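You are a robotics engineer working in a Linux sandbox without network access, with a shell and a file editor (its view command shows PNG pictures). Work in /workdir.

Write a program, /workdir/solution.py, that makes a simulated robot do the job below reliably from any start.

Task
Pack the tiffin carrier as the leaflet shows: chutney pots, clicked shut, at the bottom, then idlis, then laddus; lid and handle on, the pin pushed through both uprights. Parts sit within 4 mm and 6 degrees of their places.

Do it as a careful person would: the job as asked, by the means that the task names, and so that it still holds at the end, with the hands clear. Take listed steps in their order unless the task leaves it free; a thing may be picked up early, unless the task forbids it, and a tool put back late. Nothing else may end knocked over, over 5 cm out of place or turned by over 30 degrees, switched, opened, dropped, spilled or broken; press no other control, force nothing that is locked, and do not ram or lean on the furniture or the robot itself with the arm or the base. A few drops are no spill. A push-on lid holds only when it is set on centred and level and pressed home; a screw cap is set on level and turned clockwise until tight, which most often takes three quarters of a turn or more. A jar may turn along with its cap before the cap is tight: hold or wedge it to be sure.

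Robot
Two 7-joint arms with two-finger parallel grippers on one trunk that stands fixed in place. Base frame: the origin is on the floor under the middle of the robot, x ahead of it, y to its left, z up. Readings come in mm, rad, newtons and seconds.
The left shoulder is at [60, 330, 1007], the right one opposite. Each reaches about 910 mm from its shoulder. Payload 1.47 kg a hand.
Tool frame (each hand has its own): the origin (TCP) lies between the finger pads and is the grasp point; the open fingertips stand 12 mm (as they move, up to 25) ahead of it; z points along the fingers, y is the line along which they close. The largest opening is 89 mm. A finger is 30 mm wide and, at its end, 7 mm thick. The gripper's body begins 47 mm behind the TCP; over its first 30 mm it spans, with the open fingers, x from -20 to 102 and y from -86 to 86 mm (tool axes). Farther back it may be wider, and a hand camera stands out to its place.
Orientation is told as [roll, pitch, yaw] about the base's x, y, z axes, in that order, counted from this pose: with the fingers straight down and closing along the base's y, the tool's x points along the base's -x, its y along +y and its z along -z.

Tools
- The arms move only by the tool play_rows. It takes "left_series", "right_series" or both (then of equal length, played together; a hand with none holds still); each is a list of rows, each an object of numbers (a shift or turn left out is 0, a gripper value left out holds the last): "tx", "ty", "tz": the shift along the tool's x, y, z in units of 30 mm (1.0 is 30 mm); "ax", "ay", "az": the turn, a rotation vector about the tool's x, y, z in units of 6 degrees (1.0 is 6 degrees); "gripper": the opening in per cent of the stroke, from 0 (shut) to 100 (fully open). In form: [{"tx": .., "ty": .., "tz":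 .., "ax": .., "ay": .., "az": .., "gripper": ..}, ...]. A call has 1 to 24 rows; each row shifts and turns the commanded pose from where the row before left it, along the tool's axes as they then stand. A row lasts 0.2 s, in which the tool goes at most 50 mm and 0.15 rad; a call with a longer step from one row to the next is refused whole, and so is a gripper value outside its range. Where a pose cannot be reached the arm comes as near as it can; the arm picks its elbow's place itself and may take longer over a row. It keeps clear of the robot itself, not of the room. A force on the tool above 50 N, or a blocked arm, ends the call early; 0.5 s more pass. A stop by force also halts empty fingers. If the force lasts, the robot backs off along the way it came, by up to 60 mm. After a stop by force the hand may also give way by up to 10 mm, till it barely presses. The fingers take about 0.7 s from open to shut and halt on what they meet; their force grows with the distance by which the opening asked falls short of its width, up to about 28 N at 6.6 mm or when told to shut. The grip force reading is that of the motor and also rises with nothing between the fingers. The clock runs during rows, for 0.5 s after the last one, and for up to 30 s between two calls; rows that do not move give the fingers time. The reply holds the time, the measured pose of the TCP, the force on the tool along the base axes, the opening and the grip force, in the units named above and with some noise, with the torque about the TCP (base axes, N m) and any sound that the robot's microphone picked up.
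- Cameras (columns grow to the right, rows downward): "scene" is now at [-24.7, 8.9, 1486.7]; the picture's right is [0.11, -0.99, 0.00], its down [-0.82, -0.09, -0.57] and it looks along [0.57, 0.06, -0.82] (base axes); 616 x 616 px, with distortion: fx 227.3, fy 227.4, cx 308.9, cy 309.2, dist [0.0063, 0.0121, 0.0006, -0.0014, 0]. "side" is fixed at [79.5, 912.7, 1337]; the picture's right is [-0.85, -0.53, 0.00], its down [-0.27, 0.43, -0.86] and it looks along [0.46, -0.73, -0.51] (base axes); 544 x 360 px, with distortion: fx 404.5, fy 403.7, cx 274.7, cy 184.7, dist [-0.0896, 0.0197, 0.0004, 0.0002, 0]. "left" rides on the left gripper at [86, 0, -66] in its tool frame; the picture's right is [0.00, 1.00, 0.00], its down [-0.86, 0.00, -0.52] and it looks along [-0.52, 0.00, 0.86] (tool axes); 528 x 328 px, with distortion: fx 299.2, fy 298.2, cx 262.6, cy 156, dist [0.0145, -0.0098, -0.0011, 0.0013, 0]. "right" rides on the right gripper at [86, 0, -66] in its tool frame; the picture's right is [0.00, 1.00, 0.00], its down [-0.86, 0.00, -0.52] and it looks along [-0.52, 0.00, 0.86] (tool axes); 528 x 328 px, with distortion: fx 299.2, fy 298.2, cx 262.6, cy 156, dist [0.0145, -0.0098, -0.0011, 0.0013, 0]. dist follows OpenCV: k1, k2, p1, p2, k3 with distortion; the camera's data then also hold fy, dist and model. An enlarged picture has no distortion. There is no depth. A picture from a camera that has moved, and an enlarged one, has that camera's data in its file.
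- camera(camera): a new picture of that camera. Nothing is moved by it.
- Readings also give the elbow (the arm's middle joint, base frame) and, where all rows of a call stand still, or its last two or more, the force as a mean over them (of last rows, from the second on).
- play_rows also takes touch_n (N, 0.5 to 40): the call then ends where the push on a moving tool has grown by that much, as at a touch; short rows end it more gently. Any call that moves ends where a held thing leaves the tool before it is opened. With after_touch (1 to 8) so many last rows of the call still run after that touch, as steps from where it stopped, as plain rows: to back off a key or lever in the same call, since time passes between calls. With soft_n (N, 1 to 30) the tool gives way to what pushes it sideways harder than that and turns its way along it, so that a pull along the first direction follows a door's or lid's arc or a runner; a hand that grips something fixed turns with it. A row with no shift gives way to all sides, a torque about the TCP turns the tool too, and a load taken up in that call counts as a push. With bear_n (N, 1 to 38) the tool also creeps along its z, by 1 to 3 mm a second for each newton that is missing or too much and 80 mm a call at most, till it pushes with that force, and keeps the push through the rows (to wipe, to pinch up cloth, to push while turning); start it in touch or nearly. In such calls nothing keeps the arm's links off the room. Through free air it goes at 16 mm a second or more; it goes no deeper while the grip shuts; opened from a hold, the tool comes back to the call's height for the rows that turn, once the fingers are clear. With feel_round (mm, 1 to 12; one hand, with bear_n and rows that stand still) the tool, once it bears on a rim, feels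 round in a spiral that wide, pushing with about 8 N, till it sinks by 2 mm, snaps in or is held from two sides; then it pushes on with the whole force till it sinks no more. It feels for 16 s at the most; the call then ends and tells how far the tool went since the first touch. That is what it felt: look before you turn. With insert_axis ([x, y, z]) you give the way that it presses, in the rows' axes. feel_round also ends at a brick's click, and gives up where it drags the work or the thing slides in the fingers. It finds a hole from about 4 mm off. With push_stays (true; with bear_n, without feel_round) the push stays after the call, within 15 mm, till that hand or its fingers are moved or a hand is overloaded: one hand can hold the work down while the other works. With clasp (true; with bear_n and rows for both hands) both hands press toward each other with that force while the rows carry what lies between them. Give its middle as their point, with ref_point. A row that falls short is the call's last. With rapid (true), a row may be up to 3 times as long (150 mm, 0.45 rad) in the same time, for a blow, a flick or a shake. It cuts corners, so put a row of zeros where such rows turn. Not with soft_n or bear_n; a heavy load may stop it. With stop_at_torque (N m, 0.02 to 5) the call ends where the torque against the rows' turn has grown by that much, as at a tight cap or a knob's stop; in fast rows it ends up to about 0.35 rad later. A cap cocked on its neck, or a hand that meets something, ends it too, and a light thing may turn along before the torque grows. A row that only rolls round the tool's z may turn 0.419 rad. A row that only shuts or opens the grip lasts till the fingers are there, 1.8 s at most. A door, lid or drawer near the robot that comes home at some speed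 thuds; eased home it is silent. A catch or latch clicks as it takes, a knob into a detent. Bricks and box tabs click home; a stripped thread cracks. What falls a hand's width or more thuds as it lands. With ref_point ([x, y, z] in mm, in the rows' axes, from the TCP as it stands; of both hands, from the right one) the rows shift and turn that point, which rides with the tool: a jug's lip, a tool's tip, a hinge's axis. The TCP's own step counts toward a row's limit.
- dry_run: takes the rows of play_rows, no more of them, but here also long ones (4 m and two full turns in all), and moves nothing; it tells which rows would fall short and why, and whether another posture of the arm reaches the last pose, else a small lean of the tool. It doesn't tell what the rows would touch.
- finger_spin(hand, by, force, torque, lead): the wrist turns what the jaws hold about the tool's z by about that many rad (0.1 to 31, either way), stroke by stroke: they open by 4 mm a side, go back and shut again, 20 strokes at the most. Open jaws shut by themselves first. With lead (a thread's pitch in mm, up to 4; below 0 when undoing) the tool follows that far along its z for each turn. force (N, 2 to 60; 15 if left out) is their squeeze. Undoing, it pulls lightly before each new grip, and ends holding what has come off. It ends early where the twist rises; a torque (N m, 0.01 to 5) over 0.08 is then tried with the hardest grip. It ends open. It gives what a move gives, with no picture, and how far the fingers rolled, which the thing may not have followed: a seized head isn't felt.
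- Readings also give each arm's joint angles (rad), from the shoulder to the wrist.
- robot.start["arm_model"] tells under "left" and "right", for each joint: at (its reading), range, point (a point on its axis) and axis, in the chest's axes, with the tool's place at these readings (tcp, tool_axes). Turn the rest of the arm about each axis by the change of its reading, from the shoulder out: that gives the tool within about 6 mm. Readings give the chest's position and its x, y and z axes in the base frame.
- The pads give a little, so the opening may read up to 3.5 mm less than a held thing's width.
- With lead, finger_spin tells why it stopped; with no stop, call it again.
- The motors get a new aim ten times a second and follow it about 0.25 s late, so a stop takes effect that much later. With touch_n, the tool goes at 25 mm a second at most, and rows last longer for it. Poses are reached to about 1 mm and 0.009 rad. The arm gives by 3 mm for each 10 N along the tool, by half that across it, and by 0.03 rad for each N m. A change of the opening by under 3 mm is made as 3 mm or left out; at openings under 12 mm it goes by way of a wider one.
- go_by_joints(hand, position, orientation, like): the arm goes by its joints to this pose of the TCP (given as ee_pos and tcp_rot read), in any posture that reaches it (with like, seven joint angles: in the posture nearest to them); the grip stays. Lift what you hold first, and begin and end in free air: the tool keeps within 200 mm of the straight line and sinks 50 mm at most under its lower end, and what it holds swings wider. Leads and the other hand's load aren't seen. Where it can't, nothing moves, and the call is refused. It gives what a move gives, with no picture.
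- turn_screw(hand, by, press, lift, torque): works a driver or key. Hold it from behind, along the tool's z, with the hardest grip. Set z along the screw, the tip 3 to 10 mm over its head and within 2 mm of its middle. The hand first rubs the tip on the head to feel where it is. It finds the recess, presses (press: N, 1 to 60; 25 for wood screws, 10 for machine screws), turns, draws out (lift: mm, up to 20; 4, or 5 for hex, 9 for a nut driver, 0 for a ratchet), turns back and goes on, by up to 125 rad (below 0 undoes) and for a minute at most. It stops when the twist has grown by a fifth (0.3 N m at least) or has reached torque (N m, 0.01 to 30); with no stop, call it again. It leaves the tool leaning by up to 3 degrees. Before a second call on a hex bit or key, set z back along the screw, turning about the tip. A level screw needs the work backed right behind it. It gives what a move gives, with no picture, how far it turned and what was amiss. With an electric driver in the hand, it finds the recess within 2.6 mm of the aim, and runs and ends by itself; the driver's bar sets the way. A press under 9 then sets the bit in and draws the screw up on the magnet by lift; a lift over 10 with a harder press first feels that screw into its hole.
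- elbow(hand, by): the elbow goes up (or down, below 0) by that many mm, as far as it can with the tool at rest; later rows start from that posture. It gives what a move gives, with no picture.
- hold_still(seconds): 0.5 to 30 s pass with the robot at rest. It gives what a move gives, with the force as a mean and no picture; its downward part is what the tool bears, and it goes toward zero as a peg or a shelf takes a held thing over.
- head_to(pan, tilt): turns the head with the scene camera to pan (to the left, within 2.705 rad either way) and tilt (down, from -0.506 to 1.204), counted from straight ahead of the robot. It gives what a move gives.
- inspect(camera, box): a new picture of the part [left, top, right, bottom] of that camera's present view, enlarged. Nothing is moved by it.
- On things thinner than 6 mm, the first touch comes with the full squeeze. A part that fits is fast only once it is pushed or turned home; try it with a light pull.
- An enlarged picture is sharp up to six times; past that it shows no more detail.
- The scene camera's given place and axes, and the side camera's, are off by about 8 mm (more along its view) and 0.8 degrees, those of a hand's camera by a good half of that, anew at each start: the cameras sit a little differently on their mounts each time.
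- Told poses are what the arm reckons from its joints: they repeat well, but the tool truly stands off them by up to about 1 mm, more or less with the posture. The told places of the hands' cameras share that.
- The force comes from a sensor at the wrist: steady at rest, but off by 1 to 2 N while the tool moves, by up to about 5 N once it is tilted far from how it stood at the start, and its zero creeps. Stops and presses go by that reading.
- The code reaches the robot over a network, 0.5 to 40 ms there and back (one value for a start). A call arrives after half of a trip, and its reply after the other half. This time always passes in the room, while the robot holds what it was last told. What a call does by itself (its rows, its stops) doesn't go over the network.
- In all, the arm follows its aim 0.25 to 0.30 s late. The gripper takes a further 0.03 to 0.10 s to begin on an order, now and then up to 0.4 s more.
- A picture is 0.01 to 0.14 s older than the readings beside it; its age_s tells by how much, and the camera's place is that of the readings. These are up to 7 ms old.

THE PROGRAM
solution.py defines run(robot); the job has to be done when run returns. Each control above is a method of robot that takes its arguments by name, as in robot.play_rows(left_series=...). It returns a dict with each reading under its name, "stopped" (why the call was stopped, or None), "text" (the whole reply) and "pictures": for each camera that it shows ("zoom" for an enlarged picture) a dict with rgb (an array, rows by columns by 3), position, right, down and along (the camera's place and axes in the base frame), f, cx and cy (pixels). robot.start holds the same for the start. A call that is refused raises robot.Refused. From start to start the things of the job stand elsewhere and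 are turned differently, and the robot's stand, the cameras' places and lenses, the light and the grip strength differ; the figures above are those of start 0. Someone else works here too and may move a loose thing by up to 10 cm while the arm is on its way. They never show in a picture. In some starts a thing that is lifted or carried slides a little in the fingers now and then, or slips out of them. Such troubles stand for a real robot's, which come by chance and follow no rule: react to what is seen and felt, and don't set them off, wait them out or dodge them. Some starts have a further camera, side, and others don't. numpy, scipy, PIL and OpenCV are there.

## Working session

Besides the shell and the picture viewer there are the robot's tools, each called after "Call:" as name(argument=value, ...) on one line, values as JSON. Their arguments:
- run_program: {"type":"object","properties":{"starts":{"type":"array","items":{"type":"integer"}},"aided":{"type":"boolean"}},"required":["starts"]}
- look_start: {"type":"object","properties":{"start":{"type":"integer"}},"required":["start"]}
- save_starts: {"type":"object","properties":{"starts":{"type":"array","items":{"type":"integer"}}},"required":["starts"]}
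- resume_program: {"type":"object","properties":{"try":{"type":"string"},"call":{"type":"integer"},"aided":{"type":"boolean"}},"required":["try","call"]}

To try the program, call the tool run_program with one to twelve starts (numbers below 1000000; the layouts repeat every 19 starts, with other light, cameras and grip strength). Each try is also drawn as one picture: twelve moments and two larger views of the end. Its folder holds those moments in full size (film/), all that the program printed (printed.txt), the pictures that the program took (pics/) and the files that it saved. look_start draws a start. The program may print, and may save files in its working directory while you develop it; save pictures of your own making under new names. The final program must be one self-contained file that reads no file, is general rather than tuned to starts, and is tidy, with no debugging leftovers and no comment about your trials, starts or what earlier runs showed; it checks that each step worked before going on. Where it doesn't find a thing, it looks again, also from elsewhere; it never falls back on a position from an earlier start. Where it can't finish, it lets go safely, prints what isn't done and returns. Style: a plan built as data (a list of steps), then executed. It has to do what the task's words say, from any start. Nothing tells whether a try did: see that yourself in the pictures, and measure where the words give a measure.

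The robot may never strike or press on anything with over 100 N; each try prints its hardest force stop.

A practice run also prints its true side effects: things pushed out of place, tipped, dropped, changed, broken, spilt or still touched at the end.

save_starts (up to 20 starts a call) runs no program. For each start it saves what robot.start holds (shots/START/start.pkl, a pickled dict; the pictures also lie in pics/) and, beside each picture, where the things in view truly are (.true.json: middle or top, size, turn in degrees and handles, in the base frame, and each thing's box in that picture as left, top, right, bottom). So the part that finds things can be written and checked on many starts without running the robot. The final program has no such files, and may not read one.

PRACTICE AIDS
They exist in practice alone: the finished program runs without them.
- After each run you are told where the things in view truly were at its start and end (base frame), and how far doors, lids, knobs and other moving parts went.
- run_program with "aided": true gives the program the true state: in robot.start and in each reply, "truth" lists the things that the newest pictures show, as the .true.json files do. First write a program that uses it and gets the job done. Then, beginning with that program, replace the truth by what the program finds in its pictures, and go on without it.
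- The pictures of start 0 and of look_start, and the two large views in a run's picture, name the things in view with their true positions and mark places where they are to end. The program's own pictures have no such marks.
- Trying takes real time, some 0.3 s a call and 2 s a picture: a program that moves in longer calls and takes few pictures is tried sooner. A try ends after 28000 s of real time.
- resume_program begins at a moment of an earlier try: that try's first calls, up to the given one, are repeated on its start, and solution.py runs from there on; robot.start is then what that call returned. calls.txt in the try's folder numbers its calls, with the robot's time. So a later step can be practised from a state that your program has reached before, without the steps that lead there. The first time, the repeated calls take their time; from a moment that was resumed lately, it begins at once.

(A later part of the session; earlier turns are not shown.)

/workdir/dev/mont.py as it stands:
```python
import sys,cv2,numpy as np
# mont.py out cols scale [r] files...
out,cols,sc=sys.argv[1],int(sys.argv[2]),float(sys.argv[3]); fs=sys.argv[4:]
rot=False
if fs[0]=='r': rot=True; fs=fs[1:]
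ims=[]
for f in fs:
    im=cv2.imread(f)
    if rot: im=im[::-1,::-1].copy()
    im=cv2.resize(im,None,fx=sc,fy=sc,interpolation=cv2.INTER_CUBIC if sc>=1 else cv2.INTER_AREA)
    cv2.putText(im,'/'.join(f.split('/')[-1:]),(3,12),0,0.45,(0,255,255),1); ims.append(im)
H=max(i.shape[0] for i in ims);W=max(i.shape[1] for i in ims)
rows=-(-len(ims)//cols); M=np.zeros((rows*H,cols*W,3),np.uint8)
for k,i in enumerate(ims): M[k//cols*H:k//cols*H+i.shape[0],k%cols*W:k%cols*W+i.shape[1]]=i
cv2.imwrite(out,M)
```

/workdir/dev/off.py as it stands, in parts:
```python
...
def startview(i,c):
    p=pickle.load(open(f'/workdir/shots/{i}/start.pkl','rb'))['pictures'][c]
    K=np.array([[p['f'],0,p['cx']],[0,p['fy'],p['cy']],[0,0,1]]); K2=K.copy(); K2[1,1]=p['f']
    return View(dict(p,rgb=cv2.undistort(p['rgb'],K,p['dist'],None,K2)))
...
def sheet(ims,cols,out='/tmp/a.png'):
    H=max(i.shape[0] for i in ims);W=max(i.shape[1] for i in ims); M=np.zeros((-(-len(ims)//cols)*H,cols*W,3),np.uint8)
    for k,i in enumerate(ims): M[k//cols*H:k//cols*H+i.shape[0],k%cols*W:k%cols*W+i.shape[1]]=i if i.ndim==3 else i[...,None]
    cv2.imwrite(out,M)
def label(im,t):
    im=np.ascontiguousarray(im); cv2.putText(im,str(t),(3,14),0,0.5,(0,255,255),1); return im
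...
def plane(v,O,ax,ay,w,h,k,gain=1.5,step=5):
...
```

View /tmp/a.png

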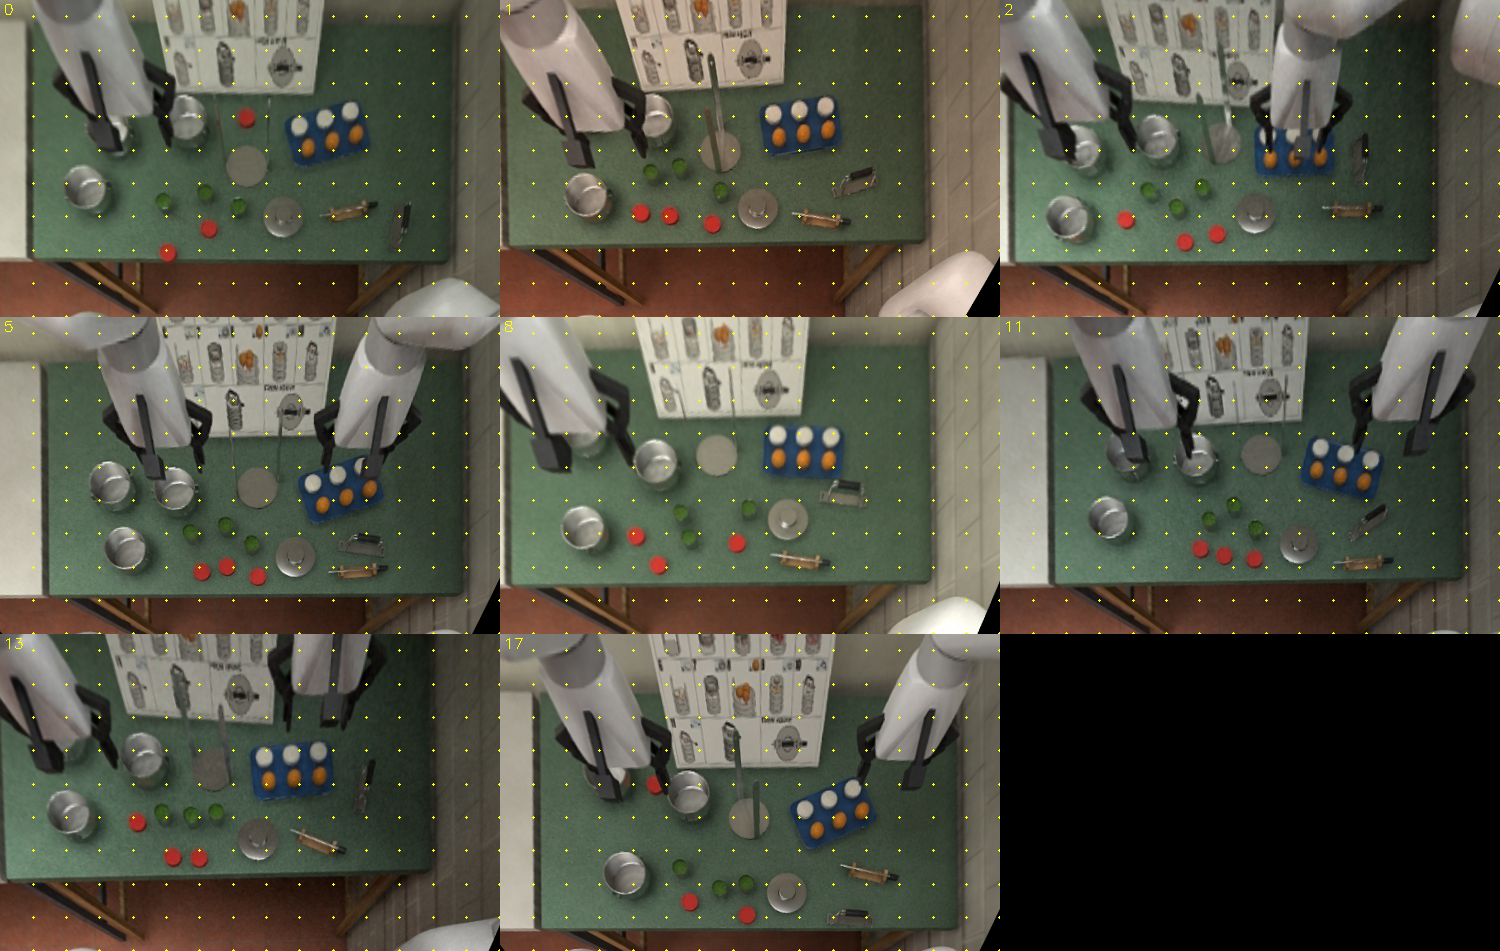

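View /tmp/c.png

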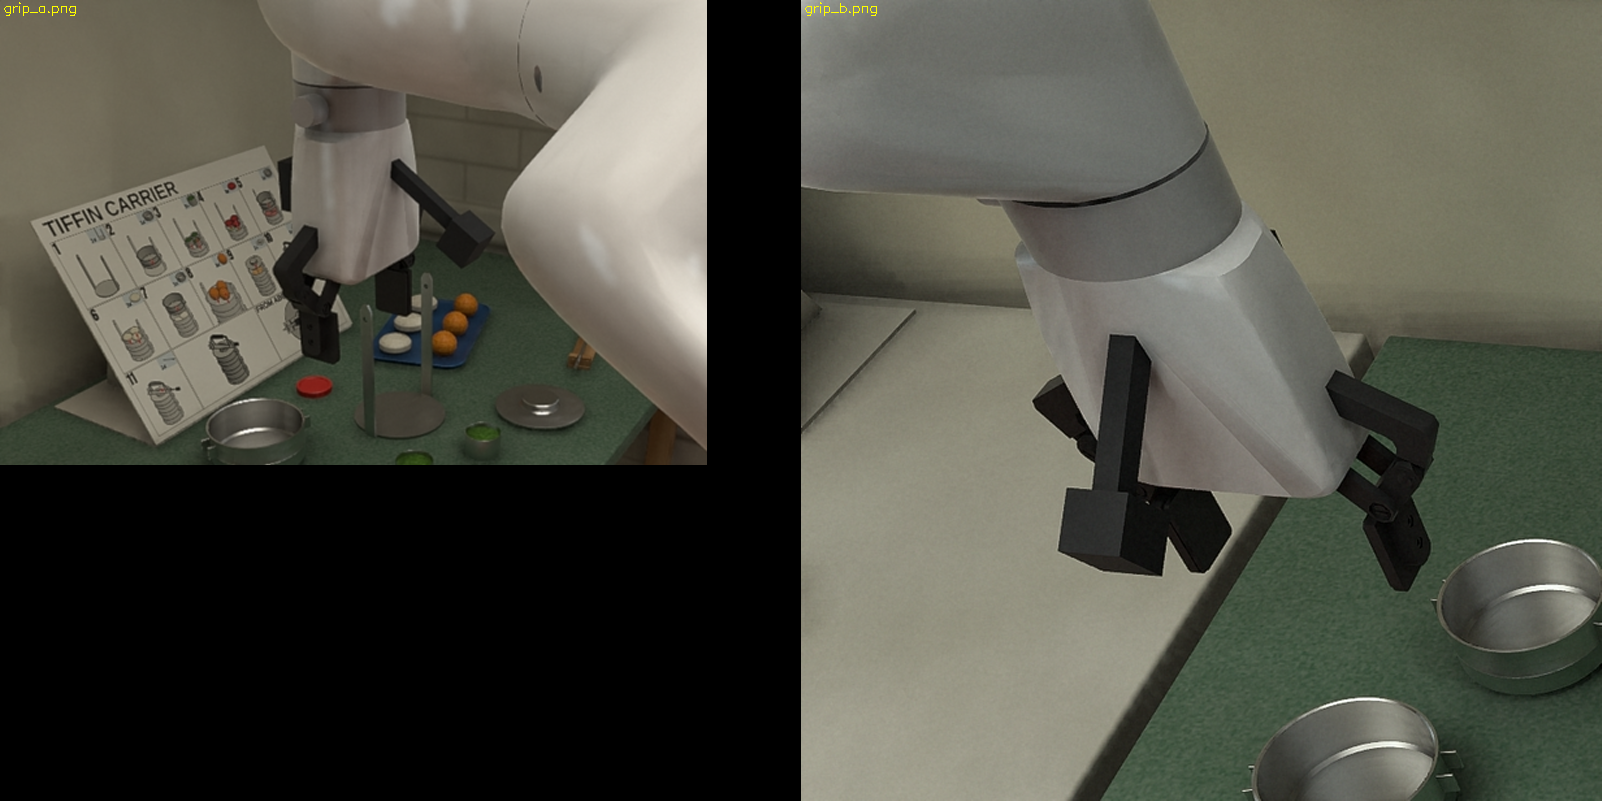

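```bash
cd /workdir; cat > /tmp/t.py <<'E'
exec(open('/workdir/dev/off.py').read())
ims=[]
for i in (0,8):
    v=startview(i,'scene'); 
    for lean in (20,30,40):
        ims.append(label(plane(v,[870 if i==0 else 850,90,740],[0,-1,0],[-np.sin(np.radians(lean)),0,-np.cos(np.radians(lean))],(-280,280),(-400,30),0.9,1.2,50),lean))
sheet(ims,3)
E
python3 /tmp/t.py; cd runs; ls */idli.jpg;  python3 ../dev/mont.py /tmp/c.png 3 1.0 $(ls 013*/idli.jpg | head -3) 013_start{27,30,32}/tin.jpg 013_start{27,30,32}/frame.jpg
```

```text
012_start22/idli.jpg
013_start23/idli.jpg
013_start25/idli.jpg
013_start27/idli.jpg
013_start30/idli.jpg
013_start32/idli.jpg
013_start34/idli.jpg
013_start36/idli.jpg[ WARN:0@0.030] global loadsave.cpp:275 findDecoder imread_('013_start30/frame.jpg'): can't open/read file: check file path/integrity
Traceback (most recent call last):
  File "/workdir/runs/../dev/mont.py", line 10, in <module>
    im=cv2.resize(im,None,fx=sc,fy=sc,interpolation=cv2.INTER_CUBIC if sc>=1 else cv2.INTER_AREA)
cv2.error: OpenCV(4.12.0) /io/opencv/modules/imgproc/src/resize.cpp:4208: error: (-215:Assertion failed) !ssize.empty() in function 'resize'
```

View /tmp/a.png

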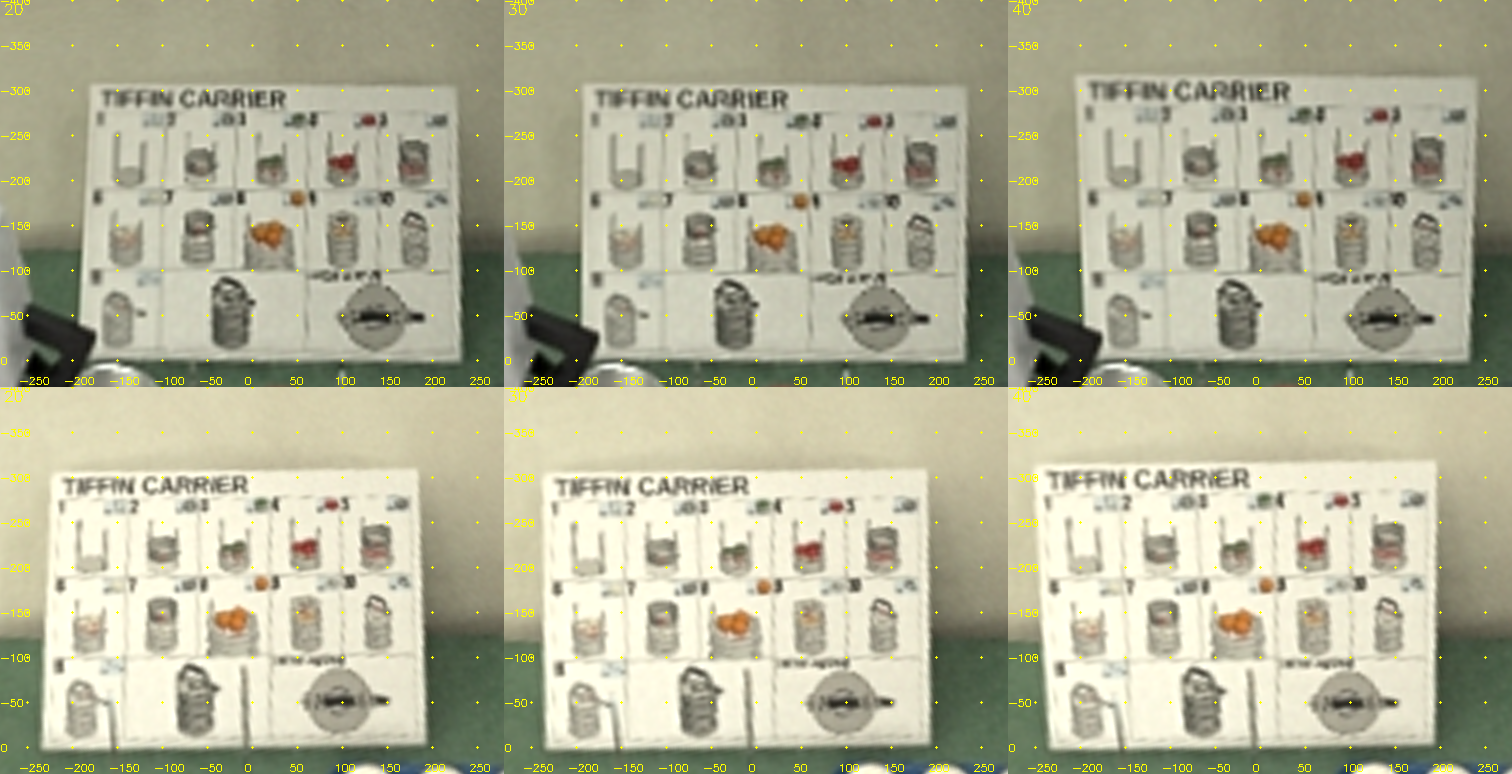

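View /tmp/c.png

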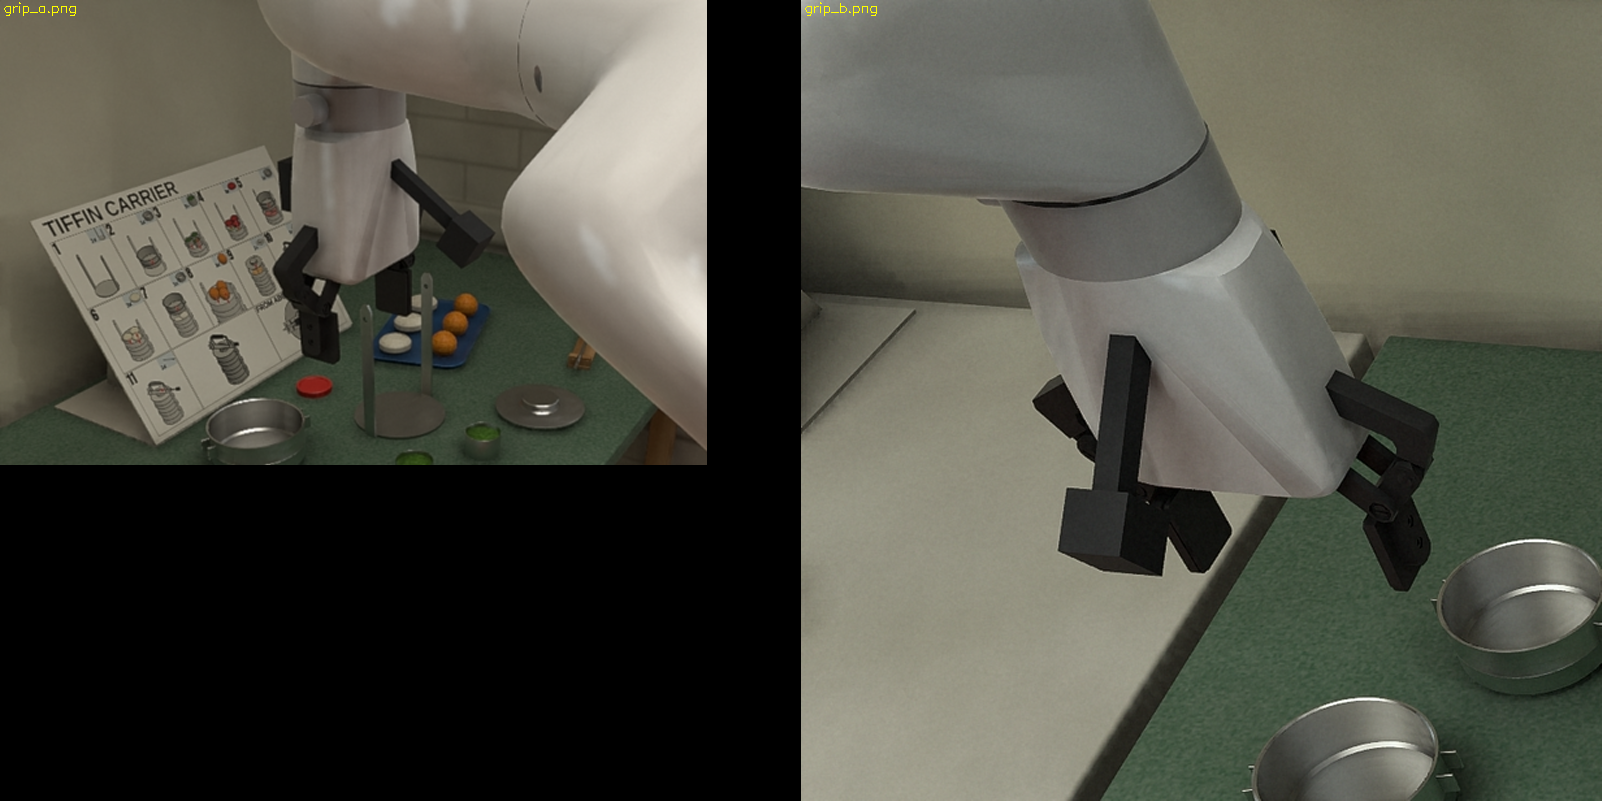

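```bash
cd /workdir; sed -i 's/^for f in fs:/for f in filter(__import__("os").path.exists,fs):/' dev/mont.py; cd runs; python3 ../dev/mont.py /tmp/c.png 3 1.0 $(ls 013*/idli.jpg | head -3) $(ls 013*/tin.jpg | head -3) $(ls 013*/frame.jpg | head -3)
```

```text
(no output)
```

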